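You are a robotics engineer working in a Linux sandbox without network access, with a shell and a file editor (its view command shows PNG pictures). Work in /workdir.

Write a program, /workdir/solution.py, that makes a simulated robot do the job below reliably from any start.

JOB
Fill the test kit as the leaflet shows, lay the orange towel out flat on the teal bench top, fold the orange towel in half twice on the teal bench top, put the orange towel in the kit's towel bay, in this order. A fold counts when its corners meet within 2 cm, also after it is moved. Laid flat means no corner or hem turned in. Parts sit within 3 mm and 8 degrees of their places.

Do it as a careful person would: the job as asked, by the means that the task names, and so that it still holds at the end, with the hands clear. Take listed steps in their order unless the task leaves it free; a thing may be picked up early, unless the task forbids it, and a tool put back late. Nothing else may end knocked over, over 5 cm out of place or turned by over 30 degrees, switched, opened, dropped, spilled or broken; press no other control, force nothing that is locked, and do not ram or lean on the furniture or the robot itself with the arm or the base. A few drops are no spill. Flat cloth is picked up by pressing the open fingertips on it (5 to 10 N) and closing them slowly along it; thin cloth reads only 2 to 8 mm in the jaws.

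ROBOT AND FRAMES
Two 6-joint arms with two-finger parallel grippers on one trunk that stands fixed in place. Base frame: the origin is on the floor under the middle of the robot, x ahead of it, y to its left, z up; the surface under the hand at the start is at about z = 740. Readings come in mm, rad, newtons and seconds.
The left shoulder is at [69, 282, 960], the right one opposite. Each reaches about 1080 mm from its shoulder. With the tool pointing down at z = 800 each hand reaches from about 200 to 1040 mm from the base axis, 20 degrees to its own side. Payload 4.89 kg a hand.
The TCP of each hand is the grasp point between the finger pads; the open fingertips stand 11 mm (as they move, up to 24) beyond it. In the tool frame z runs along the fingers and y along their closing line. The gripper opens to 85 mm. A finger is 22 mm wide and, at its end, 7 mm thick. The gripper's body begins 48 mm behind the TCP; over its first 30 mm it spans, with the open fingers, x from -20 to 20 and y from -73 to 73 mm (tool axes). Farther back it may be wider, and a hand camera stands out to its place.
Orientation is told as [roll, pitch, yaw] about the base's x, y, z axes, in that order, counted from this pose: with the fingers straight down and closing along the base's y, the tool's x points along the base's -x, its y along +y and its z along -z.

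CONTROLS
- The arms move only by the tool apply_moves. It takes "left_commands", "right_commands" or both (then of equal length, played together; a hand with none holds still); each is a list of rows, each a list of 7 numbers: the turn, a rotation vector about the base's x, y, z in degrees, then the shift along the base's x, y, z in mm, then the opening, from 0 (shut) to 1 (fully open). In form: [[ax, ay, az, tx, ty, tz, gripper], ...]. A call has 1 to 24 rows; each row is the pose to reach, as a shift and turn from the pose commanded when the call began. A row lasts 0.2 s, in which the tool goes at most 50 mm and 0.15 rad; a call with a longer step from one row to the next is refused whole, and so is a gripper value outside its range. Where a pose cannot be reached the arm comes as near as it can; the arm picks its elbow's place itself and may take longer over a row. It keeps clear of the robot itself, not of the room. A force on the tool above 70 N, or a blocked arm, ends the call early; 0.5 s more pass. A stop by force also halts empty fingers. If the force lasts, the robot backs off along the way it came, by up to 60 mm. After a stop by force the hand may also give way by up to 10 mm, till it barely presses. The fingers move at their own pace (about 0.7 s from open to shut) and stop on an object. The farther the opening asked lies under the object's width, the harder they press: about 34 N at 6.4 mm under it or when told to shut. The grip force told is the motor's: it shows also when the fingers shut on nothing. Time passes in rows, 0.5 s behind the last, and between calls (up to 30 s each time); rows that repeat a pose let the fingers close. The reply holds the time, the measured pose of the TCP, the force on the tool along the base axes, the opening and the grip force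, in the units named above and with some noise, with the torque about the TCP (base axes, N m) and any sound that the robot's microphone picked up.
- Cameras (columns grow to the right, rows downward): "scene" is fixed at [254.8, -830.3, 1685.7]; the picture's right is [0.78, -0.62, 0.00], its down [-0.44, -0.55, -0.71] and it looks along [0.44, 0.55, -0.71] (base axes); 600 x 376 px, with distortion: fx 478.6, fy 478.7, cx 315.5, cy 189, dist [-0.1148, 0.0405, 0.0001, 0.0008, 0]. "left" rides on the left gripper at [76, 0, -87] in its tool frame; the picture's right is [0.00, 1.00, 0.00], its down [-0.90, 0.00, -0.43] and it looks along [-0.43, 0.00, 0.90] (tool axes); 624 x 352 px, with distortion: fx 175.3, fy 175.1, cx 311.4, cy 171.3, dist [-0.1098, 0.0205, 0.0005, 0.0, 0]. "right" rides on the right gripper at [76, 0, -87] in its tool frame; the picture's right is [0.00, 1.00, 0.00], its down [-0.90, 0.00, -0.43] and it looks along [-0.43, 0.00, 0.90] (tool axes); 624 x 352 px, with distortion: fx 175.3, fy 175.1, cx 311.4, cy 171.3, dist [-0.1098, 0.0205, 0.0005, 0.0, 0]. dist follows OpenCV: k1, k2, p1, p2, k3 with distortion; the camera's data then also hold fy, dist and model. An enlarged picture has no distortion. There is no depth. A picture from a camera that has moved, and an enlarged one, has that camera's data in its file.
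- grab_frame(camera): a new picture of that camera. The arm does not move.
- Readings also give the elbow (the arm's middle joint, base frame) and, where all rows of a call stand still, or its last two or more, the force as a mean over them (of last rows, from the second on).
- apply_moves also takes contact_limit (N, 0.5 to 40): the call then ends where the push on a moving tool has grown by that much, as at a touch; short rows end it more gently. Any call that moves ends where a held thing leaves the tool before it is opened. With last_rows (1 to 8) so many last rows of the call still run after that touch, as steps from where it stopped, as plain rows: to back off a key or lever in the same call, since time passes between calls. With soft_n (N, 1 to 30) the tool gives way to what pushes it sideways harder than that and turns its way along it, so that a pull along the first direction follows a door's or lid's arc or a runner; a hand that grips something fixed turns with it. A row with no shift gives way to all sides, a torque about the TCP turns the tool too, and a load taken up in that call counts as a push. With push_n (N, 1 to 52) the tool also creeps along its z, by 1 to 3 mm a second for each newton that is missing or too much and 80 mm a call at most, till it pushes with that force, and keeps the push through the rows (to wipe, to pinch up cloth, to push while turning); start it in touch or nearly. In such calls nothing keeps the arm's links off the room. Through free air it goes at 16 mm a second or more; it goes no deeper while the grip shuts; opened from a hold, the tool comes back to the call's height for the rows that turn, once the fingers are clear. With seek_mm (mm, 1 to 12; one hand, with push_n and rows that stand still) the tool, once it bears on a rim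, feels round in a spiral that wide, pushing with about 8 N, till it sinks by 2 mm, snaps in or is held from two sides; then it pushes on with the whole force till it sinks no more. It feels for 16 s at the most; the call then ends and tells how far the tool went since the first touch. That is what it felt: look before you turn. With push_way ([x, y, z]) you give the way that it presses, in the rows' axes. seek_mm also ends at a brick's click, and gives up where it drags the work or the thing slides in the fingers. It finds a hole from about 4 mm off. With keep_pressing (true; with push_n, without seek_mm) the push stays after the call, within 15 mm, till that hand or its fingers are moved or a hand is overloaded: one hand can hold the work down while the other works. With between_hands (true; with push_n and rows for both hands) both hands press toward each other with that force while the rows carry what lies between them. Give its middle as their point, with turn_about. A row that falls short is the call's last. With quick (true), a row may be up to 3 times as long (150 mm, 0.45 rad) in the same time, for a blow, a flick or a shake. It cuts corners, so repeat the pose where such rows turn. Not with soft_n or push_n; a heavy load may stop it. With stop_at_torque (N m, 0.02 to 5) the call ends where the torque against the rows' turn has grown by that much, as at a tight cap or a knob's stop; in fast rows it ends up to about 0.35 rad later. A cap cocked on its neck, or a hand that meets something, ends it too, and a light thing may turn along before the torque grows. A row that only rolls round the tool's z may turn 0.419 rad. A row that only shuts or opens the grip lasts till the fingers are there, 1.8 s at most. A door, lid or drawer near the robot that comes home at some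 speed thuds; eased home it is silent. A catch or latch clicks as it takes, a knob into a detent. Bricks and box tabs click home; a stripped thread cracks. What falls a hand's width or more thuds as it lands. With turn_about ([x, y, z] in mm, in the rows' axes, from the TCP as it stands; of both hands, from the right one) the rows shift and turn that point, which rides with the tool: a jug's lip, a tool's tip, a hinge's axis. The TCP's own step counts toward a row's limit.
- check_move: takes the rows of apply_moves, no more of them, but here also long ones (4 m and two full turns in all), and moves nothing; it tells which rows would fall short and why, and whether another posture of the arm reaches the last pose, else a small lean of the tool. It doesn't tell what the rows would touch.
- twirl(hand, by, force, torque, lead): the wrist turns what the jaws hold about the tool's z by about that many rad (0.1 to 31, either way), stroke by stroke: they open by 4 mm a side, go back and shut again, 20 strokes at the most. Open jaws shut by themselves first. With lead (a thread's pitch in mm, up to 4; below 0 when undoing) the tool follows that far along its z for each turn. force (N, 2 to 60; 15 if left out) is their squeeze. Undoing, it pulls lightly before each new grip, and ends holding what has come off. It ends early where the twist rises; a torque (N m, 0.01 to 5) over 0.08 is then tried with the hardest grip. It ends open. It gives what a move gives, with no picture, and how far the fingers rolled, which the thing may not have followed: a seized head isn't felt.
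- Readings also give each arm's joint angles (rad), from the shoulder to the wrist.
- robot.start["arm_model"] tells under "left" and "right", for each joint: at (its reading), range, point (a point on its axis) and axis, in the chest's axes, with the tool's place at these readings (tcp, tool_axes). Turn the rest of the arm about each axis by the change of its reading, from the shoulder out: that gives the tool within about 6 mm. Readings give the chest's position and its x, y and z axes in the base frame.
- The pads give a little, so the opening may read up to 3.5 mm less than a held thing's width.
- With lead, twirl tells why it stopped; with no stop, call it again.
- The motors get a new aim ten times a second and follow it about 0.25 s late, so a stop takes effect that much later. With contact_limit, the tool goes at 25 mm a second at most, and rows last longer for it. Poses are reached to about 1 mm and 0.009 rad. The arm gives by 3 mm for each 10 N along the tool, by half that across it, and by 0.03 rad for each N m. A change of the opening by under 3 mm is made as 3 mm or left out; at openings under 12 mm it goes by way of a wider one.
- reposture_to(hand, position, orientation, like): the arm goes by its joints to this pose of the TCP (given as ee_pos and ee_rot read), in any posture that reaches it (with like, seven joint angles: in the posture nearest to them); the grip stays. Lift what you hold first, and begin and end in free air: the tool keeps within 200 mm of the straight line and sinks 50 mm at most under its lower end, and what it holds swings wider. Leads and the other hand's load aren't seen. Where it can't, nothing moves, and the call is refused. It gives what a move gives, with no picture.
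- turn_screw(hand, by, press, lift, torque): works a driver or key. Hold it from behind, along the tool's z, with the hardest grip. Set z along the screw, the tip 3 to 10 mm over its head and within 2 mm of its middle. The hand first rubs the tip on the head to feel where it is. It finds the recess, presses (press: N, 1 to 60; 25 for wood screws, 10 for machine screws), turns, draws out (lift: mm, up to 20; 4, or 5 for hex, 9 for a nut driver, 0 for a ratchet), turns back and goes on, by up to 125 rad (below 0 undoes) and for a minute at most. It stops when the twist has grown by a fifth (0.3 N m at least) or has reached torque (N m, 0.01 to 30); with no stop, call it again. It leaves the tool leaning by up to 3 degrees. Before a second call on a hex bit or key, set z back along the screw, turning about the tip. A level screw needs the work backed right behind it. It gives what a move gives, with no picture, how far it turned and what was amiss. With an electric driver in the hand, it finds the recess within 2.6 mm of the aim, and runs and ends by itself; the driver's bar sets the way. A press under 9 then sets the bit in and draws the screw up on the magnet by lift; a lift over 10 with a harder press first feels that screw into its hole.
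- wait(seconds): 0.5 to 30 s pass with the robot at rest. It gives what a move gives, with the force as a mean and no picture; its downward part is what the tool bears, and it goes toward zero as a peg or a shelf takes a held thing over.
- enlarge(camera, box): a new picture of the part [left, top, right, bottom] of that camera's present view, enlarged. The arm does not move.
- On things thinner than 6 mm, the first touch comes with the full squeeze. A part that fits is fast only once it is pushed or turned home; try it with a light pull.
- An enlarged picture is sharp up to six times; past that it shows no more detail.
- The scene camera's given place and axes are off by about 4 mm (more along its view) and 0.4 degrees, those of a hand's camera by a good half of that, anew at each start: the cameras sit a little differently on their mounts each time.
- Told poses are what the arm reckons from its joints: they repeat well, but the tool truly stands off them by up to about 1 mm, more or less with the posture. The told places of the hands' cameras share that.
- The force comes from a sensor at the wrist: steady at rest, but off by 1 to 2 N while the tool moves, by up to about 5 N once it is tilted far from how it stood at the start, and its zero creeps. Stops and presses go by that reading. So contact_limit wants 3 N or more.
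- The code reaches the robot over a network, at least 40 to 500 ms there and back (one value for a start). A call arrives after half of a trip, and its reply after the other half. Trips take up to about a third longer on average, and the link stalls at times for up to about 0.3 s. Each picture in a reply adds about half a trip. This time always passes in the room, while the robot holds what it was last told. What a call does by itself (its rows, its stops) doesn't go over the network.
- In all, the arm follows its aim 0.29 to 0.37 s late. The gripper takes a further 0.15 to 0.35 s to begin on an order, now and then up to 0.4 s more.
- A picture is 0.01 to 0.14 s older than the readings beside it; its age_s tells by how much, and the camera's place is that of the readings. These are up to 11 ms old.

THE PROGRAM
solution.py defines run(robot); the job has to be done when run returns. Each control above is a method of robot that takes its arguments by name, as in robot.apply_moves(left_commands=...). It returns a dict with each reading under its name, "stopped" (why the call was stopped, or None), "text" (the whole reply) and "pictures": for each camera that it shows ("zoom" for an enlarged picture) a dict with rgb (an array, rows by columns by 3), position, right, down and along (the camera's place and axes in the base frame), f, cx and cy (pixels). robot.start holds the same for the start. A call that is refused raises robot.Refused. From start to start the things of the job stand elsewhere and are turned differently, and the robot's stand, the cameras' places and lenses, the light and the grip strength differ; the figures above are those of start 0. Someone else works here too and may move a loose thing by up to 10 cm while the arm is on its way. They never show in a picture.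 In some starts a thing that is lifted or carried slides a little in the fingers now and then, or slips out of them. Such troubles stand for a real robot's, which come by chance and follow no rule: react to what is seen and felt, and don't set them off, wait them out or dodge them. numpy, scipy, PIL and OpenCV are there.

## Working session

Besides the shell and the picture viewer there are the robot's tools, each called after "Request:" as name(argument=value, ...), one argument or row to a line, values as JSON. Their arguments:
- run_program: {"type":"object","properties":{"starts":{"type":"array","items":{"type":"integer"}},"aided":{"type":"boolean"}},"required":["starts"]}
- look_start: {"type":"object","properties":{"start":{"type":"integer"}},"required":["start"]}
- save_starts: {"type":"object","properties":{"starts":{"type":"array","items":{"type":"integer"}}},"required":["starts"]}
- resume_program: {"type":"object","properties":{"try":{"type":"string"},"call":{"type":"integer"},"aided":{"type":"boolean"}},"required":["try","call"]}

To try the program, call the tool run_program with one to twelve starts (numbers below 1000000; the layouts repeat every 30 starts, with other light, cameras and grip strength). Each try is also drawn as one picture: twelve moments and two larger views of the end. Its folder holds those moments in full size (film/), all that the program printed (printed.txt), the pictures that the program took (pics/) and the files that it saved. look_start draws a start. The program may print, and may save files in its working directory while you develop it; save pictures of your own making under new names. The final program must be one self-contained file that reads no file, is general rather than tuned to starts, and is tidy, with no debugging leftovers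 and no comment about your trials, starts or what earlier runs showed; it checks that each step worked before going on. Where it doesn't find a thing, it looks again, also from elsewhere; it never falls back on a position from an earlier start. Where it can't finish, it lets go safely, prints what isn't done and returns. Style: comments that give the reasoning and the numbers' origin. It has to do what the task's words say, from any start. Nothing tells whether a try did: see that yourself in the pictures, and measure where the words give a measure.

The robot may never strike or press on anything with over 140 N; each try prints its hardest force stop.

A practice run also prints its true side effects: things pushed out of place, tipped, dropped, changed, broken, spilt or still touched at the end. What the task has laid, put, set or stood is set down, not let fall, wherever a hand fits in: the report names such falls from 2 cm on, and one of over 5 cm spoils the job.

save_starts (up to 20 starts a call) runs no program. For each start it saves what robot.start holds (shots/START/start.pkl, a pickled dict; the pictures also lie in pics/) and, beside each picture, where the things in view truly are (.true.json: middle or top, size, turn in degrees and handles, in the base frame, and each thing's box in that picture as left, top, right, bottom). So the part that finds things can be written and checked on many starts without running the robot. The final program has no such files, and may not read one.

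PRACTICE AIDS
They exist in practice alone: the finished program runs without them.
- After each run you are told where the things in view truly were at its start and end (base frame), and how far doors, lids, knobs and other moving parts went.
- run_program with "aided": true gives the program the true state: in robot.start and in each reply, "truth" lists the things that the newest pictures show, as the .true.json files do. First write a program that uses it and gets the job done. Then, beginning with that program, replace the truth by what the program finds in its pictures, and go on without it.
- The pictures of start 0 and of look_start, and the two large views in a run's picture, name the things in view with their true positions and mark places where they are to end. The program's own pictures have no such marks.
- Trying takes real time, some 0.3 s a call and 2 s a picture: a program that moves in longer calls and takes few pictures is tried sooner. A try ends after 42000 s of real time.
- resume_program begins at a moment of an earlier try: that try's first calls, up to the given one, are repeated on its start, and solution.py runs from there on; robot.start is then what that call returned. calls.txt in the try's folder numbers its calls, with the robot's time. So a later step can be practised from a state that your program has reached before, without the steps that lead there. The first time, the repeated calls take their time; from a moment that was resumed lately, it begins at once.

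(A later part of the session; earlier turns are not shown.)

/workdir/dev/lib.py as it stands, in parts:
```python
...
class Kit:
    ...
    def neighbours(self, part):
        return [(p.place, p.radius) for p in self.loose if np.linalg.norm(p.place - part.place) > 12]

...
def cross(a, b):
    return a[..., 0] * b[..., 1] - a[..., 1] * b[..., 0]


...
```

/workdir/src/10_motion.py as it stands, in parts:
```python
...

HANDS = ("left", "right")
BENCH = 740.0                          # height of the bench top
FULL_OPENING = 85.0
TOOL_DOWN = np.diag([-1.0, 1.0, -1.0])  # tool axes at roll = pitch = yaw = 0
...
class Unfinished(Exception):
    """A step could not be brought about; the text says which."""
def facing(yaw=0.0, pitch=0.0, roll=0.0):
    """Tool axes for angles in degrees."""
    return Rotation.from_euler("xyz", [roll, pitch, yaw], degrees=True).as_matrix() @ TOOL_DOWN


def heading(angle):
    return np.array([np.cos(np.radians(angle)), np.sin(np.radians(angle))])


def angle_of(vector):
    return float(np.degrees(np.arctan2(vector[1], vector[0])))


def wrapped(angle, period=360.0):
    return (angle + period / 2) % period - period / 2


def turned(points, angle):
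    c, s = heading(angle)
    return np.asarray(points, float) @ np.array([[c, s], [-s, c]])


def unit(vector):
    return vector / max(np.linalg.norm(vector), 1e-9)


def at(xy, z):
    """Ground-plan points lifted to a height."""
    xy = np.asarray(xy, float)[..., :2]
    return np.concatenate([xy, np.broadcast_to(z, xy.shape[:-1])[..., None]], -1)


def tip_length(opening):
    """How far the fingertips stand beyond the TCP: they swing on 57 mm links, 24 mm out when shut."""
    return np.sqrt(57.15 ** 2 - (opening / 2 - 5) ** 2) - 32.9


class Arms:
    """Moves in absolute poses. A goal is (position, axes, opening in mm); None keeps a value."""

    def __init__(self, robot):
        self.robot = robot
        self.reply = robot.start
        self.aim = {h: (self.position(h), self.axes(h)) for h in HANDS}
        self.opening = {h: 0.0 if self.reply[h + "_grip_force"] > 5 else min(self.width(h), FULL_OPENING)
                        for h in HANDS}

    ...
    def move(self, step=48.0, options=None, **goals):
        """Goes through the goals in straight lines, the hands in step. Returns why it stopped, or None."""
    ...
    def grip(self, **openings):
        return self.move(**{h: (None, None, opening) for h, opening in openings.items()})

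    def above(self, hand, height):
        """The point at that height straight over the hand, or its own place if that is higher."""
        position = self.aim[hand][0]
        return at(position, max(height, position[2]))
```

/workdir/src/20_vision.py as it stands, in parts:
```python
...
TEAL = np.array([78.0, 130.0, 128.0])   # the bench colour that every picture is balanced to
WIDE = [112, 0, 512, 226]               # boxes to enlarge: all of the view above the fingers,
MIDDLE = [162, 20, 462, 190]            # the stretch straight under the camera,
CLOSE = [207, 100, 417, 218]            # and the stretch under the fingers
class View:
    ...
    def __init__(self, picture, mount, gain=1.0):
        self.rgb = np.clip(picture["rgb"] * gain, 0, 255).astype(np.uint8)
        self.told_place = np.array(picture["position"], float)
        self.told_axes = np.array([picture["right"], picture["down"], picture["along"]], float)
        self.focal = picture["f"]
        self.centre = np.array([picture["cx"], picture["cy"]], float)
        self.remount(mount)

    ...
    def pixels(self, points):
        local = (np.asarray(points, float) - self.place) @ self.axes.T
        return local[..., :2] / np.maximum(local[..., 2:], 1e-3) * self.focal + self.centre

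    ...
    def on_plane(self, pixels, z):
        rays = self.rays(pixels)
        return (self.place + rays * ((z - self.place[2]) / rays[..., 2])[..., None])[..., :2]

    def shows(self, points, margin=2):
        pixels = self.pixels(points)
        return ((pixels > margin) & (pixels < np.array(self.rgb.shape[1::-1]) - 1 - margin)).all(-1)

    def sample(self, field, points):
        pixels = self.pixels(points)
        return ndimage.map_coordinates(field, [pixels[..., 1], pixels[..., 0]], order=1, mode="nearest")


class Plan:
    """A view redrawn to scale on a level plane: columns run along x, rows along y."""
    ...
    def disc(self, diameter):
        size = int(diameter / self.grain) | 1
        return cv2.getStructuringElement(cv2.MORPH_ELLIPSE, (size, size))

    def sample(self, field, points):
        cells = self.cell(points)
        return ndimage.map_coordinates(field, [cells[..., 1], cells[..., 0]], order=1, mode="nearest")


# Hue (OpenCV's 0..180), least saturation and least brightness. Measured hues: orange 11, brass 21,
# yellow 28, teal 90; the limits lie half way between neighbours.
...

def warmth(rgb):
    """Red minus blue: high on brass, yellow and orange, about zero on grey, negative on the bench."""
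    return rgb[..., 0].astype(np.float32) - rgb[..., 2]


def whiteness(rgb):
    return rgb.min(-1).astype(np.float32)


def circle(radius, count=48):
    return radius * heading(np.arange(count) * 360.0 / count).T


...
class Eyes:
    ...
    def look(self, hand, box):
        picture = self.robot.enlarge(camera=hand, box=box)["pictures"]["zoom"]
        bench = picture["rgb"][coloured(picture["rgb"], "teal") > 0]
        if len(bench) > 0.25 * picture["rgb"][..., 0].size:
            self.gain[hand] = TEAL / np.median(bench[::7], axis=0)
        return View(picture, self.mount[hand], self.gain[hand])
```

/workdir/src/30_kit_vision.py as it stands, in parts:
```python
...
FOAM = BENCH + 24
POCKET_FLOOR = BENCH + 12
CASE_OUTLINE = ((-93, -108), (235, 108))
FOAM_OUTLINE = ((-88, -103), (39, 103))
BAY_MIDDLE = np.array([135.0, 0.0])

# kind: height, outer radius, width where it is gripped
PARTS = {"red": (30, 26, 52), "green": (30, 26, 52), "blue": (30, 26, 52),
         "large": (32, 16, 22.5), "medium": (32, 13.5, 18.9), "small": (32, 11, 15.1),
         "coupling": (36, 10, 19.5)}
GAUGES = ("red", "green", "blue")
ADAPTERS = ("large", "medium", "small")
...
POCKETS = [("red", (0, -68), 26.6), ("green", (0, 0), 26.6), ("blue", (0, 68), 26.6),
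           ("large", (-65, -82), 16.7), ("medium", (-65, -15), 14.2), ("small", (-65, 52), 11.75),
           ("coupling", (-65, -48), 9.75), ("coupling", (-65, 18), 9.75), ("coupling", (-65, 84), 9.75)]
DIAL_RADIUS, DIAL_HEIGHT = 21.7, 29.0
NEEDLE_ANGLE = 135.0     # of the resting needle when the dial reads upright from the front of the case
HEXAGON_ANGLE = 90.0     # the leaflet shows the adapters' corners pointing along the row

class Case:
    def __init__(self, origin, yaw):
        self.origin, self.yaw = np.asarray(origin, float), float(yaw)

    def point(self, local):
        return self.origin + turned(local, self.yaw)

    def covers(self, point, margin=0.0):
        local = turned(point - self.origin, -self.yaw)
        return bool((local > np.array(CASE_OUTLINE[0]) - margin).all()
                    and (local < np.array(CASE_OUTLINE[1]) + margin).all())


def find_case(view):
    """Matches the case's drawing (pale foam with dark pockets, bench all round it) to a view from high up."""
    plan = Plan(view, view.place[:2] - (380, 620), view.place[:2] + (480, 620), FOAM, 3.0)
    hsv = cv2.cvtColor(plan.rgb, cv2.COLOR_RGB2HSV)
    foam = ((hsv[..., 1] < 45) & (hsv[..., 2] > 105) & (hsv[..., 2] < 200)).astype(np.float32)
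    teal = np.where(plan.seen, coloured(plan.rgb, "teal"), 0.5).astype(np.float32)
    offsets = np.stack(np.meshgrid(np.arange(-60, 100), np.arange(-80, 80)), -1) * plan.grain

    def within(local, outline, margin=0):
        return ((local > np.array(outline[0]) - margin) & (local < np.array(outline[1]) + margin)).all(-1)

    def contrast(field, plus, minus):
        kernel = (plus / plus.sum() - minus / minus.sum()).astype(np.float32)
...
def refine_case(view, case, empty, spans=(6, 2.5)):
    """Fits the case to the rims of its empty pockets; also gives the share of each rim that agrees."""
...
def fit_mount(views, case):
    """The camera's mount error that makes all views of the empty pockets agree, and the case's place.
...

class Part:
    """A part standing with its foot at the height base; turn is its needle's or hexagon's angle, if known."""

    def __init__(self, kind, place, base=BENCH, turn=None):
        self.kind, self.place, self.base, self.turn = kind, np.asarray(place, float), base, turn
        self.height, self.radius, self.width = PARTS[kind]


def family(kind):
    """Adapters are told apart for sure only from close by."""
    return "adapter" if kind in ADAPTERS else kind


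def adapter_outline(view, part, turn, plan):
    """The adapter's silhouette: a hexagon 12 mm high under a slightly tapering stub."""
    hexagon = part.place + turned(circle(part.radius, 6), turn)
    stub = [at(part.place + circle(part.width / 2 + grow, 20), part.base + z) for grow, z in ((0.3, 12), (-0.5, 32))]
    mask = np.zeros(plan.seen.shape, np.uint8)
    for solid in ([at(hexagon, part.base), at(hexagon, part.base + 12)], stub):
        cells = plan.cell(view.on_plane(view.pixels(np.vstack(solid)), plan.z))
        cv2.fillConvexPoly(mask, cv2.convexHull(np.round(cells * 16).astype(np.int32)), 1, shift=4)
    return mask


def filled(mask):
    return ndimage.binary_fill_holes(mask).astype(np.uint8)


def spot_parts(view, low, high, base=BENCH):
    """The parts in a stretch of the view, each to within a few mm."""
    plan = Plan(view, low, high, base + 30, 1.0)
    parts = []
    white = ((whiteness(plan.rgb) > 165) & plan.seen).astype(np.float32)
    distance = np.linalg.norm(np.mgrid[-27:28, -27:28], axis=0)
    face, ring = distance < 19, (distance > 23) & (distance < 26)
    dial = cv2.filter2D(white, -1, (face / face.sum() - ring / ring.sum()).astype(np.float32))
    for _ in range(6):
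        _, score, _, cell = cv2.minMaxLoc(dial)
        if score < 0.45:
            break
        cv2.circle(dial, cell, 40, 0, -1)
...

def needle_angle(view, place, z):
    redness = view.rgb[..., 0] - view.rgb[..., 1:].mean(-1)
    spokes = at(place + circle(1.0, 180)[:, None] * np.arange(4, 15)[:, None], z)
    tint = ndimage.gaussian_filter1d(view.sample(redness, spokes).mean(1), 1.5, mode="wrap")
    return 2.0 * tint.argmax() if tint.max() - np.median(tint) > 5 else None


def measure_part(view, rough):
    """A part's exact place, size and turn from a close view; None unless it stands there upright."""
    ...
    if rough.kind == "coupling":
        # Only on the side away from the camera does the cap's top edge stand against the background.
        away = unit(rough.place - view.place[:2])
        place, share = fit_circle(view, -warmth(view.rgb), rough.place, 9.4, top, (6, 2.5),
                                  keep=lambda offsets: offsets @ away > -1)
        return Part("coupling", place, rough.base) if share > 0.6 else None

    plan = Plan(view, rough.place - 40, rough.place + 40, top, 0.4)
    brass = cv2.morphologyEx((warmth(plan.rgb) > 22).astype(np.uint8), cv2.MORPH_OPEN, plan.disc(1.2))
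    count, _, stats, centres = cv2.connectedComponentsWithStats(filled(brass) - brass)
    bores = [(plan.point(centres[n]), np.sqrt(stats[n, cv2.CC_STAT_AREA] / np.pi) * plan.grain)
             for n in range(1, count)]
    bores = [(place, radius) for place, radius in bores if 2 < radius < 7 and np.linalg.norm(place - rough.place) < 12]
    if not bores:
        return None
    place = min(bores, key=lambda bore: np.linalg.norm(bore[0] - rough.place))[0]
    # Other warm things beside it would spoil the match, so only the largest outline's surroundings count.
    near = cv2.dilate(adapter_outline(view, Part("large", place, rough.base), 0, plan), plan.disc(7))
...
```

```bash
cd /workdir && cp -r src dev/src_ctx6 && python3 - <<'E'
import re
def sub(path,old,new,count=1):
    s=open(path).read(); assert s.count(old)>=1,(path,old); open(path,'w').write(s.replace(old,new,count))

# ---------------- motion
p='src/10_motion.py'
sub(p,'''HANDS = ("left", "right")
''','''HANDS = ("left", "right")
SIDES = {"left": 1.0, "right": -1.0}
''')
sub(p,'''def heading(angle):
    return np.array([np.cos(np.radians(angle)), np.sin(np.radians(angle))])
''','''def heading(angle):
    return np.array([np.cos(np.radians(angle)), np.sin(np.radians(angle))])


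def tilted(direction, angle):
    """The turn that leans an upright tool's body toward a direction."""
    return Rotation.from_rotvec(at(heading(direction + 90), 0.0) * np.radians(angle)).as_matrix()
''')
sub(p,'''class Arms:
''','''def arm_plane(hand, wrist):
    """The wrist's offset from the arm's swing axis, and the direction of the arm's plane, which passes 134 mm
    outside of the wrist. These lengths and those below are read from the robot's arm model."""
    offset = wrist - (60.0, 420.0 * SIDES[hand], 960.0)
    return offset, angle_of(offset) + SIDES[hand] * np.degrees(np.arcsin(134 / max(np.hypot(*offset[:2]), 134)))


def spare_reach(hand, position, axes=TOOL_DOWN):
    """How much farther the arm could stretch: its long links measure 813 mm together, then comes one of 100 mm
    at right angles to the tool, then 242 mm along the tool."""
    offset, plane = arm_plane(hand, position - 242 * axes[:, 2])
    outward = at(heading(plane), 0.0)
    link = unit(np.cross(axes[:, 2], at(heading(plane + 90), 0.0)))
    offset = offset - 100 * link * np.sign(link @ outward)
    return 813 - np.hypot(offset @ outward, offset[2])


def most_yaw(hand, point):
    """The wrist turns 175 degrees from the arm's own plane."""
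    return min(arm_plane(hand, at(point, 960.0))[1] + 168, 162)


class Arms:
''')

# ---------------- vision
p='src/20_vision.py'
sub(p,'''        self.told_place = np.array(picture["position"], float)
''','''        # In a much overexposed picture the pale things all run together at the level white.
        self.white = 255 * np.min(gain)
        self.glares = self.white < 160
        self.told_place = np.array(picture["position"], float)
''')
s=open(p).read()
a=s.index('# Hue (OpenCV'); b=s.index('def warmth')
s=s[:a]+'''# Hue (OpenCV's 0..180), least saturation and least brightness. Measured hues: red 1, orange 11, brass 21,
# yellow 28, green 69, teal 90, blue 110; the limits lie about half way between neighbours.
COLOURS = {"red": (-8, 4, 100, 35), "orange": (3, 16, 95, 35), "brass": (17, 24, 75, 60),
           "yellow": (25, 37, 100, 100), "brass or yellow": (17, 37, 50, 60),
           "green": (52, 75, 85, 30), "teal": (76, 104, 58, 25), "blue": (102, 125, 100, 30)}


def coloured(rgb, name):
    low, high, saturation, brightness = COLOURS[name]
    h, s, v = cv2.split(cv2.cvtColor(rgb, cv2.COLOR_RGB2HSV))
    return (((h.astype(int) - low) % 180 <= high - low) & (s >= saturation) & (v >= brightness)).astype(np.uint8)


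'''+s[b:]
s=s.replace('''            self.gain[hand] = TEAL / np.median(bench[::7], axis=0)
''','''            colour = np.median(bench[::7], axis=0)
            # Where the bench's green and blue are clipped, only its red tells the exposure.
            self.gain[hand] = TEAL / colour if colour.max() < 225 else np.full(3, TEAL[0] / colour[0])
''')
open(p,'w').write(s)

# ---------------- kit vision
p='src/30_kit_vision.py'
sub(p,'''POCKET_FLOOR = BENCH + 12
''','''POCKET_FLOOR = BENCH + 12
BAY_FLOOR = BENCH + 4
''')
sub(p,'''BAY_MIDDLE = np.array([135.0, 0.0])
''','''BAY_MIDDLE, BAY_SIZE = np.array([135.0, 0.0]), np.array([190.0, 206.0])
''')
s=open(p).read()
a=s.index('class Case:'); b=s.index('def find_case')
s=s[:a]+'''def within(local, outline, margin=0.0):
    return ((local > np.array(outline[0]) - margin) & (local < np.array(outline[1]) + margin)).all(-1)


class Case:
    def __init__(self, origin, yaw):
        self.origin, self.yaw = np.asarray(origin, float), float(yaw)

    def point(self, local):
        return self.origin + turned(local, self.yaw)

    def local(self, point):
        return turned(point - self.origin, -self.yaw)

    def covers(self, point, margin=0.0):
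        return bool(within(self.local(point), CASE_OUTLINE, margin))

    def floor(self, point):
        """The height that a thing dropped there comes to rest on."""
        return FOAM if within(self.local(point), FOAM_OUTLINE) else BAY_FLOOR if self.covers(point) else BENCH

    def walls(self):
        """The rim and the foam's step, as rows of (x, y, radius)."""
        (x0, y0), (x1, y1) = CASE_OUTLINE
        points = [(x, y) for x in np.arange(x0, x1, 8) for y in (y0, y1)]
        points += [(x, y) for x in (x0, FOAM_OUTLINE[1][0], x1) for y in np.arange(y0, y1, 8)]
        return at(self.point(points), 3.0)


'''+s[b:]
s=s.replace('''    def within(local, outline, margin=0):
        return ((local > np.array(outline[0]) - margin) & (local < np.array(outline[1]) + margin)).all(-1)

''','')
a=s.index('class Part:'); b=s.index('def needle_angle')
s=s[:a]+'''class Part:
    """A part resting at the height base. Upright (tilt 0), turn is its needle's or hexagon's angle, if known;
    lying (tilt 90), turn is the direction of its top end; tilt 180 is upside down."""

    def __init__(self, kind, place, base=BENCH, turn=None, tilt=0):
        self.kind, self.place, self.base, self.turn, self.tilt = kind, np.asarray(place, float), base, turn, tilt
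        self.height, self.radius, self.width = PARTS[kind]
        self.measured = False


def alike(kind):
    """The kinds that are told from this one for sure only from close by."""
    return ADAPTERS if kind in ADAPTERS else (kind,)


def paint(view, plan, kind):
    """Where the plan shows that kind's colour."""
    if kind in GAUGES:
        return coloured(plan.rgb, kind)
    return coloured(plan.rgb, "brass or yellow" if view.glares else "brass" if kind in ADAPTERS else "yellow")


def silhouette(view, plan, solids):
    """What convex solids, each given by rings of points, hide of the plan."""
    mask = np.zeros(plan.seen.shape, np.uint8)
    for solid in solids:
        cells = plan.cell(view.on_plane(view.pixels(np.vstack(solid)), plan.z))
        cv2.fillConvexPoly(mask, cv2.convexHull(np.round(cells * 16).astype(np.int32)), 1, shift=4)
    return mask


def adapter_outline(view, part, turn, plan):
    """An adapter is a hexagon 12 mm high under a slightly tapering stub."""
    hexagon = part.place + turned(circle(part.radius, 6), turn)
    stub = [at(part.place + circle(part.width / 2 + grow, 20), part.base + z) for grow, z in ((0.3, 12), (-0.5, 32))]
    return silhouette(view, plan, [[at(hexagon, part.base), at(hexagon, part.base + 12)], stub])


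def unexplained(view, plan, seated):
    """The plan without the parts that sit in their pockets."""
    solids = [[at(p.place + circle(p.radius + 3, 20), FOAM), at(p.place + circle(p.width / 2 + 3, 20), p.base + p.height)]
              for p in seated]
    return plan.seen & (1 - silhouette(view, plan, solids))


def filled(mask):
    return ndimage.binary_fill_holes(mask).astype(np.uint8)


def spot_parts(view, low, high, case, seated=()):
    """The parts in a stretch of the view, each to within a few mm, and each taken for upright."""
    plan = Plan(view, low, high, BENCH + 30, 1.0)
    free = unexplained(view, plan, seated)
    teal = coloured(plan.rgb, "teal")
    parts = []

    def rested(kind, spot, height):
        base = case.floor(spot)
        return Part(kind, view.on_plane(view.pixels(at(spot, plan.z)), base + height), base)

    def patches(mask, narrowest, least, most, ring):
        mask = filled(cv2.morphologyEx(mask & free, cv2.MORPH_CLOSE, plan.disc(3)))
        _, _, stats, centres = cv2.connectedComponentsWithStats(
            cv2.morphologyEx(mask, cv2.MORPH_OPEN, plan.disc(narrowest)))
        for spot, area in zip(plan.point(centres[1:]), stats[1:, cv2.CC_STAT_AREA]):
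            # The leaflet's drawings and the floor's markings have the same colours, but no bench round them.
            if least < area < most and (case.covers(spot) or plan.sample(teal, spot + circle(ring)).mean() > 0.25):
                yield spot, area

    white = ((whiteness(plan.rgb) > min(165, 0.88 * view.white)) & free).astype(np.float32)
    distance = np.linalg.norm(np.mgrid[-27:28, -27:28], axis=0)
    face, rim = distance < 19, (distance > 23) & (distance < 26)
    dial = cv2.filter2D(white, -1, (face / face.sum() - rim / rim.sum()).astype(np.float32))
    for _ in range(8):
        _, score, _, cell = cv2.minMaxLoc(dial)
        if score < 0.45:
            break
        cv2.circle(dial, cell, 40, 0, -1)
        spot = plan.point(cell)
        tint = [np.median(plan.sample(plan.rgb[..., c].astype(float), spot + circle(24.5))) for c in range(3)]
        if np.ptp(tint) > 18 and max(tint) - np.median(tint) > 10:
            parts.append(rested(GAUGES[int(np.argmax(tint))], spot, 30))
    # A fallen gauge shows no dial, only its colour; so does the floor of its empty pocket.
    for kind, place, _ in POCKETS[:len(GAUGES)]:
        if all(p.kind != kind for p in parts):
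            parts += [rested(kind, spot, 30) for spot, _ in patches(paint(view, plan, kind), 17, 800, 4200, 52)
                      if np.linalg.norm(spot - case.point(place)) > 16]

    parts += [rested("coupling", spot, 28) for spot, _ in patches(paint(view, plan, "coupling"), 9, 130, 1700, 26)]
    for spot, area in patches(paint(view, plan, "small"), 9, 130, 1700, 26):
        # Blur thins the mask by about a tenth of its area.
        parts.append(min((rested(kind, spot, 13) for kind in ADAPTERS),
                         key=lambda p: abs(0.9 * adapter_outline(view, p, 0, plan).sum() - area)))
    return parts


def shows_part(view, part):
    """Whether there is such a part's top where it should be."""
    top = part.base + part.height
    if part.kind in GAUGES:
        found = view.sample(whiteness(view.rgb), at(part.place + circle(10), top)) > min(150, 0.85 * view.white)
    else:
        found = view.sample(warmth(view.rgb), at(part.place + circle(0.38 * part.width), top)) > 12
    return found.mean() > 0.35


def top_view(part, offsets):
    """Which offsets from the part's middle show its colour from straight above, and which show pale metal or dial."""
    if part.tilt != 90:
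        distance = np.linalg.norm(offsets, axis=-1)
        eye = 0 if part.tilt or part.kind == "coupling" else DIAL_RADIUS if part.kind in GAUGES else part.width / 4
        return (distance >= eye) & (distance < part.radius * (0.91 if part.kind in ADAPTERS else 1)), distance < eye
    along, across = np.moveaxis(turned(offsets, -part.turn), -1, 0)
    body = (np.abs(along) < part.height / 2) & (np.abs(across) < np.where(along < -4, part.radius, part.width / 2))
    steel = body & (along < 0) & (part.kind == "coupling")
    return body & ~steel, steel


def examine_part(view, rough, seated):
    """How a part near the given one stands or lies, in a view from straight above; None if there is none."""
    plan = Plan(view, rough.place - 64, rough.place + 64, rough.base + max(rough.radius, 15), 0.8)
    free = unexplained(view, plan, seated)
    level = whiteness(plan.rgb)
    pale = (np.ptp(plan.rgb, axis=-1) < 0.25 * plan.rgb.max(-1)) & (level > np.median(level) + 22) & free
    offsets = np.stack(np.meshgrid(*[np.arange(-46, 47) * plan.grain] * 2), -1)
    near = cv2.circle(np.zeros_like(free), tuple(plan.cell(rough.place).astype(int).tolist()), 34, 1, -1)
    best, found = 0.55, None
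    for kind in alike(rough.kind):
        fields = (paint(view, plan, kind) & free).astype(np.float32), pale.astype(np.float32)
        poses = [(None, 0)] + [(turn, 90) for turn in range(-180, 180, 6)]
        # A coupling on its head hides its colour, and in glare it would pass for an adapter on its head.
        poses += [(None, 180)] * (kind in GAUGES or kind in ADAPTERS and not view.glares)
        for turn, tilt in poses:
            part = Part(kind, rough.place, rough.base, turn, tilt)
            colour, metal = top_view(part, offsets)
            body = (colour | metal).astype(np.uint8)
            fringe = cv2.dilate(body, plan.disc(7)) - body
            # The share of the body that has the right colours, less the share of its fringe that has them too.
            score = sum(cv2.filter2D(field, -1, (wanted / body.sum() - weight * fringe / fringe.sum()).astype(np.float32))
                        for field, wanted, weight in zip(fields, (colour, metal), (1.0, 0.5)))
            _, score, _, cell = cv2.minMaxLoc(score, near)
            if score > best:
                best, found, part.place = score, part, plan.point(cell)
    return found


'''+s[b:]
s=s.replace('''    brass = cv2.morphologyEx((warmth(plan.rgb) > 22).astype(np.uint8), cv2.MORPH_OPEN, plan.disc(1.2))
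''','''    brass = (warmth(plan.rgb) > (8 if view.glares else 22)).astype(np.uint8)
    brass = cv2.morphologyEx(brass, cv2.MORPH_OPEN, plan.disc(1.2))
''')
open(p,'w').write(s)
E
cat > src/40_kit.py <<'E'


# ---------------------------------------------------------------- filling the kit

OVERLAP = 13.0     # parts are held by this much of their top, so the fingers stay above the case's rim
CAMERA_ARM = 76.0  # the camera rides this far behind the TCP
# Places to search from. From the first the camera takes in most of what the right hand can reach.
LOOKOUTS = [(540, -250, 1130), (450, -420, 1130), (650, -330, 1180), (540, -50, 1130)]


def finger_room(place, yaw, opening, obstacles):
    """Least gap between the two fingers (22 mm wide, 7 thick) and the obstacles, given as rows of (x, y, radius)."""
    obstacles = np.reshape(obstacles, (-1, 3))
    along, across = np.abs(turned(obstacles[:, :2] - place, -yaw)).T
    gaps = np.hypot(np.maximum(along - 11, 0), np.maximum(np.abs(across - opening / 2 - 3.5) - 3.5, 0))
    return (gaps - obstacles[:, 2]).min(initial=99.0)


class Kit:
    """The right hand fills the case, pocket by pocket."""

    def __init__(self, arms, eyes):
        self.arms, self.eyes = arms, eyes
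        self.case = None
        self.loose = []
        self.empty = list(range(len(POCKETS)))

    def go(self, *goals, **settings):
        return self.arms.move(right=list(goals), **settings)

    def look(self, box):
        return self.eyes.look("right", box)

    def rise_to(self, position, opening=FULL_OPENING):
        """Up first where the hand is low, so that it never sweeps over the parts or into the leaflet."""
        position = np.array(position, float)
        while spare_reach("right", position) < 10:
            position -= (8, 8, 0)
        self.go((self.arms.above("right", 880), None, None), (position, facing(), opening))

    def belonging(self, number):
        kind, place, _ = POCKETS[number]
        return Part(kind, self.case.point(place), POCKET_FLOOR)

    def seated(self):
        return [self.belonging(n) for n in range(len(POCKETS)) if n not in self.empty]

    # ------------------------------------------------------------ finding things

    def locate_case(self, opening=FULL_OPENING):
        overhead = [at(self.case.point((CAMERA_ARM + 10, 0)), 1000)] if self.case else []
        for lookout in overhead + LOOKOUTS:
            self.rise_to(lookout, opening)
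            view = self.look(WIDE)
            case = find_case(view)
            if case is None:
                continue
            self.case = refine_case(view, case, self.empty)[0] if len(self.empty) > 2 else case
            if len(self.empty) <= 2:
                # Too few rims are left to go by, so the outer dials stand in for them.
                red, blue = (measure_part(view, self.belonging(n)) for n in (0, 2))
                if red and blue:
                    self.case = Case((red.place + blue.place) / 2, angle_of(blue.place - red.place) - 90)
            return view
        raise Unfinished("the kit's case is not to be seen")

    def calibrate(self):
        for _ in range(3):
            views = [self.locate_case()]
            middle = at(self.case.point((-28, 0)), FOAM + 110)
            self.go((middle, facing(-60), None))
            for yaw in (-90, 90):
                self.go((None, facing(yaw), None))
                views.append(self.look([152, 50, 472, 230]))
            mount, case, error = fit_mount(views, self.case)
            # The views disagree when the case was moved between them.
            if error < 0.35 and np.abs(mount[:3]).max() < 9:
                self.eyes.mount["right"], self.case = mount, case
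                return
        raise Unfinished("the views of the case do not agree")

    def on_bench(self, view, low, high):
        return [p for p in spot_parts(view, low, high, self.case, self.seated())
                if p.base == BENCH and spare_reach("right", at(p.place, BENCH + 105)) > -10]

    def candidates(self, kind):
        return [p for p in self.loose if p.kind == kind or p.kind in alike(kind) and not p.measured]

    def survey(self, kind):
        """Lists the loose parts, looking from several places until one of that kind shows."""
        for again in (False, True):
            if again:
                self.clear_case()
            for offset in ((150, 290), (230, 180), (120, 460), (150, 0), (40, 290)):
                self.rise_to(at(self.case.origin + offset, 1130))
                view = self.look([142, 0, 482, 202] if offset == (150, 290) else WIDE)
                self.loose = self.on_bench(view, view.place[:2] - (220, 480), view.place[:2] + (320, 480))
                if self.candidates(kind):
                    return
        raise Unfinished(f"no {kind} part is to be seen on the bench")

    def approach(self, kind):
        """Hovers over a loose part of that kind and measures it there, since it may have been moved.
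        None if what is there is something else, or had to be stood up first."""
        if not self.candidates(kind):
            self.survey(kind)
        rough = min(self.candidates(kind), key=lambda p: (p.kind != kind, np.linalg.norm(p.place - self.case.origin)))
        self.go((self.arms.above("right", BENCH + 100), None, None),
                (at(rough.place, BENCH + 105), facing(np.clip(self.arms.yaw("right"), -50, 50)), rough.width + 12))
        view = self.look(CLOSE)
        near = self.on_bench(view, rough.place - 130, rough.place + 130)
        found = min((p for p in near if p.kind in alike(kind)), key=lambda p: np.linalg.norm(p.place - rough.place),
                    default=None)
        if found is None:
            self.loose = []
            return None
        self.loose.remove(rough)
        self.loose += [p for p in near if all(np.linalg.norm(p.place - q.place) > 15 for q in self.loose)]
        if np.linalg.norm(found.place - rough.place) > 25:
            return None
        self.loose = [p for p in self.loose if np.linalg.norm(p.place - found.place) > 12]
        part = measure_part(view, found)
        if part is None:
            # In glare a coupling passes for an adapter from afar.
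            self.loose.append(Part("coupling", found.place) if view.glares else found)
            self.stand_up(found)
            return None
        part.measured = True
        self.loose.append(part)
        return part if part.kind == kind else None

    # ------------------------------------------------------------ taking and placing

    def obstacles(self, part):
        others = [(*p.place, p.radius) for p in self.loose + self.seated() if np.linalg.norm(p.place - part.place) > 12]
        return np.vstack([self.case.walls(), *others])

    def choose_yaws(self, part, number):
        """Wrist angles for taking the part and for setting it in, such that it ends turned as the leaflet shows."""
        obstacles, seated = self.obstacles(part), [(*p.place, p.width / 2) for p in self.seated()]
        pocket = self.belonging(number).place
        yaws = np.arange(-120, 121, 2.0)
        taking = np.array([min(finger_room(part.place, y, part.width + 12, obstacles), 8) for y in yaws])
        setting = np.array([min(finger_room(pocket, y, part.width + 7, seated), 5) for y in yaws])
        # Room for the fingers comes first, then the part's turn, then the least turning of the wrist. Beside
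        # the leaflet, the gripper's wide side and the camera are kept from pointing at it.
        far = part.place[0] - self.case.origin[0] > 220
        cost = (np.abs(yaws - self.arms.yaw("right")) + 2 * far * np.maximum(np.abs(yaws) - 50, 0) - 150 * taking)
        cost = cost[:, None] - 150 * setting + np.abs(yaws - yaws[:, None]) + 0.3 * np.abs(yaws)
        if part.turn is not None:
            goal, period = (NEEDLE_ANGLE, 360) if part.kind in GAUGES else (HEXAGON_ANGLE, 60)
            miss = np.abs(wrapped(part.turn + yaws - yaws[:, None] - goal - self.case.yaw, period))
            cost = cost + np.minimum(100 * np.maximum(miss - 1, 0), 900)
        take, put = np.unravel_index(cost.argmin(), cost.shape)
        return yaws[take], yaws[put]

    def take(self, part, yaw):
        """Grips the part and returns the TCP's height over its foot, or None if it was not gripped."""
        hold = part.height - OVERLAP + tip_length(part.width)
        over = at(part.place, part.base + hold + OVERLAP + 9)
        legs = [(None, facing(yaw), None)] if abs(yaw - self.arms.yaw("right")) > 20 else []
        self.go(*legs, (over, facing(yaw), part.width + 12))
        blocked = self.go((at(part.place, part.base + hold), None, None), options={"contact_limit": 5})
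        if not blocked:
            self.arms.grip(right=0)
            if abs(self.arms.width("right") - part.width) < 2.5:
                return hold
        self.release(part.width + 14, part.base + 105)
        return None

    def holding(self, width):
        return self.arms.width("right") > width - 4

    def aim_at_pocket(self, part, number, yaw, hold):
        """Carries the part to the case and measures the pocket's place there; False if the part is lost."""
        # The seated parts stand up to 48 mm over the bench, and a part may slide down a little in the fingers.
        height = BENCH + 56 + hold
        for _ in range(3):
            # Stopping short of the pocket keeps the part out of the camera's line to it.
            post = self.belonging(number).place + heading(yaw) * (POCKETS[number][2] + part.radius + 12)
            self.go((self.arms.above("right", height), None, None), (at(post, height), facing(yaw), None), step=36)
            if not self.holding(part.width):
                return False
            view = self.look([187, 50, 437, 236])
            case, shares = refine_case(view, self.case, self.empty)
            if shares[number] > 0.6:
                self.case = case
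                return True
            self.locate_case(opening=None)
        # Something covers the pocket; the hand has to be free to clear it.
        if self.holding(part.width):
            self.set_aside(part.width, self.clear_spot(opening=None)[0], 0.0, hold + 5)
        return False

    def insert(self, part, number, hold):
        """Lowers the held part into its pocket and lets go; True if it is then seen to sit there."""
        def proud():
            return self.arms.position("right")[2] - hold - POCKET_FLOOR

        pocket = self.belonging(number).place
        self.go((at(pocket, self.arms.aim["right"][0][2]), None, None), (at(pocket, FOAM + hold + 9), None, None))
        if self.holding(part.width):
            # The arm stops up to a millimetre off its aim, more than the pocket allows; the way down makes up for it.
            miss = (self.arms.aim["right"][0] - self.arms.position("right"))[:2]
            stopped = self.go((at(pocket + miss, POCKET_FLOOR + hold - 3), None, None), step=4,
                              options={"contact_limit": 4})
            # Mostly the part has only grazed the wall. Feeling round drags the light case, so it comes last.
            for options, enough in (({"push_n": 6}, 3), ({"push_n": 6, "seek_mm": 4}, 8)):
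                if stopped and proud() > enough and self.holding(part.width):
                    self.go(*[(None, None, None)] * 4, options=options)
        place = self.arms.position("right")[:2]
        self.release(part.width + 7, POCKET_FLOOR + 100)
        # The camera looks at a slant, so a part left on the foam shows its top 6 mm off its place.
        seen = measure_part(self.look(CLOSE), Part(part.kind, place, POCKET_FLOOR))
        return seen is not None and np.linalg.norm(seen.place - place) < 3.5

    def release(self, opening, height):
        self.arms.grip(right=min(opening, FULL_OPENING))
        self.go((self.arms.above("right", height), None, None))

    # ------------------------------------------------------------ parts that have fallen

    def clear_spot(self, opening=FULL_OPENING):
        """A place and a heading with bare bench all along it, where the tool can lean over both ways."""
        self.rise_to(at(self.case.origin + (110, 270), 1100), opening)
        plan = Plan(self.look(WIDE), self.case.origin + (-140, 0), self.case.origin + (280, 600), BENCH, 3.0)
        bare = ndimage.distance_transform_edt(coloured(plan.rgb, "teal") & plan.seen) * plan.grain

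        def merit(spot, way):
            line = spot + np.arange(-150, 131, 10)[:, None] * heading(way)
            reach = min(spare_reach("right", at(spot, BENCH + 90), tilted(way, lean) @ TOOL_DOWN) for lean in (50, -40))
            return (min(plan.sample(bare, line).min(), 40) + min(plan.sample(bare, spot[None])[0], 55)
                    + min(reach - 20, 0) - 0.02 * np.linalg.norm(spot - self.case.origin - (50, 280)))

        spots = [self.case.origin + (x, y) for x in range(-20, 170, 15) for y in range(190, 400, 15)]
        return max(((spot, way) for spot in spots for way in (90, 60, 115, -90, -60, -115)), key=lambda c: merit(*c))

    def examine(self, rough):
        """From straight above a part's place does not depend on the height that it has come to rest at."""
        for _ in range(2):
            self.go((self.arms.above("right", BENCH + 110), None, None),
                    (at(rough.place + CAMERA_ARM * heading(-90), BENCH + 130), facing(-90), 40))
            view = self.look(MIDDLE)
            part = examine_part(view, rough, self.seated())
            if part is None or np.linalg.norm(part.place - rough.place) < 15:
                break
            rough = Part(part.kind, part.place, self.case.floor(part.place))
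        self.loose = [p for p in self.on_bench(view, rough.place - 110, rough.place + 110)] if part and part.tilt else self.loose
        return part

    def set_aside(self, width, spot, yaw, height):
        """Sets what is held down on the bench, which it touches when the TCP is about that high over it."""
        self.go((self.arms.above("right", BENCH + height + 65), None, None),
                (at(spot, BENCH + height + 65), facing(yaw), None), step=30)
        if self.holding(width):
            self.go((at(spot, BENCH + height + 18), None, None))
            self.go((at(spot, BENCH + height - 9), None, None), step=4, options={"contact_limit": 3})
        self.release(width + 12, BENCH + 110)

    def fetch(self, part, spot, way, avoid):
        """Takes a part from above, as it lies, to the spot, with its top end toward way. Returns the yaw used."""
        if part.tilt == 90:
            grips = [(wrapped(part.turn + 90 * k), part.height if k % 2 else 2 * part.radius, k % 2) for k in range(4)]
        else:
            grips = [(yaw, 2 * part.radius, 0) for yaw in range(-90, 91, 10)]
        obstacles = [row for row in self.obstacles(part) if part.base != FOAM or row[2] > 3]
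        yaw, width, _ = max((grip for grip in grips if abs(grip[0]) <= 125), key=lambda grip: (
            min(finger_room(part.place, grip[0], grip[1] + 11, obstacles), 4) - 3 * grip[2] - abs(grip[0]) / 200
            - 6 * sum(abs(wrapped(grip[0] - failed, 180)) < 25 for failed in avoid)))
        height = 4 + tip_length(width)
        self.go((at(part.place, BENCH + 105), facing(yaw), width + 11))
        self.go((at(part.place, part.base + height + 2 * part.radius + 12), None, None))
        self.go((at(part.place, part.base + height), None, None), step=5, options={"contact_limit": 4})
        self.arms.grip(right=0)
        if self.arms.width("right") < min(part.width, width) - 4:
            self.release(width + 11, BENCH + 110)
        else:
            turn = wrapped(way - part.turn + yaw, 180 if part.kind in GAUGES else 360) if part.tilt == 90 else yaw
            self.set_aside(self.arms.width("right"), spot, np.clip(turn, -125, 125), height)
        return yaw

    def quarter_turn(self, part, way):
        """Grips the part with the tool leaning 50 degrees toward way and sets it down leaning 40 degrees back,
        so that the end that pointed toward way ends on top. The camera is on the low side at the lesser lean."""
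        def pose(point, height, lean, opening=None):
            axes = tilted(way, lean) @ facing(way)
            return at(point, BENCH + height) + axes[:, 2] * (depth - tip_length(part.width)), axes, opening

        # At that lean a pad's corner stands 9 mm lower than its middle. Small parts are taken 21 mm from their foot.
        depth, ahead = (8, 0) if part.kind in GAUGES else (0, 21 - part.height / 2)
        before, after = max(0.87 * part.radius, 10), part.height / 2 + ahead
        if part.kind in GAUGES or part.tilt == 180:
            before, after = (part.radius, part.height / 2)[::1 if part.tilt == 90 else -1]
        point, opening = part.place + ahead * heading(way) * (part.tilt == 90), 2 * part.radius + 12
        self.go((self.arms.above("right", BENCH + 120), facing(way), None), pose(point, 90, 50, opening),
                pose(point, before + 30, 50))
        self.go(pose(point, before, 50), step=5, options={"contact_limit": 4})
        self.arms.grip(right=0)
        if self.holding(part.width):
            # Turning about the grip, the part's foot sweeps down by up to 30 mm.
            self.go(pose(point, 48, 50), pose(point, 48, -40), pose(point, after + 12, -40), step=25)
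            self.go(pose(point, after - 8, -40), step=3, options={"contact_limit": 3})
        self.arms.grip(right=opening)
        self.go((self.arms.above("right", BENCH + 115), None, None), step=25)
        self.go((at(point, BENCH + 130), facing(way), None))

    def stand_up(self, rough):
        """Makes a part that lies, or is astray in the case, stand upright on the bench."""
        spot, failed = None, []
        for _ in range(8):
            part = self.examine(rough)
            if part is None and spot is not None and np.linalg.norm(rough.place - spot) > 1:
                rough = Part(rough.kind, spot)
                continue
            if part is None or part.tilt == 0 and part.base == BENCH:
                break
            if spot is None:
                spot, way = self.clear_spot()
            # Which face of a gauge on its rim is the dial does not show; going on the same way brings it up in time.
            askew = wrapped(part.turn - way, 180 if part.kind in GAUGES else 360) if part.tilt == 90 else 0
            if np.linalg.norm(part.place - spot) < 30 and abs(askew) < 12:
                self.quarter_turn(part, way + askew)
                rough = Part(part.kind, part.place)
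            else:
                failed.append(self.fetch(part, spot, way, failed if np.linalg.norm(part.place - spot) > 30 else []))
                rough = Part(part.kind, spot) if self.moved else part
        if spot is not None or part is None:
            self.loose = []

    def clear_case(self):
        """Checks the pockets that should be full, and takes out whatever lies loose in the case."""
        for _ in range(3):
            view = self.locate_case()
            self.empty = [n for n in range(len(POCKETS)) if n in self.empty or not shows_part(view, self.belonging(n))]
            strays = [p for p in spot_parts(view, self.case.origin - 150, self.case.origin + (280, 150), self.case,
                                            self.seated()) if p.base != BENCH]
            if not strays:
                return
            self.stand_up(strays[0])

    def fill(self):
        self.calibrate()
        for _ in range(4 * len(POCKETS)):
            number = self.empty[0]
            part = self.approach(POCKETS[number][0])
            if part is None:
                continue
            take_yaw, put_yaw = self.choose_yaws(part, number)
            hold = self.take(part, take_yaw)
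            if hold is None:
                self.stand_up(part)
                continue
            self.loose.remove(part)
            seated = self.aim_at_pocket(part, number, put_yaw, hold) and self.insert(part, number, hold)
            if seated:
                self.empty.remove(number)
            if not seated or not self.empty:
                self.clear_case()
                self.loose = []
            if not self.empty:
                return
        raise Unfinished("the kit is not full")
E
```

```text
(no output)
```

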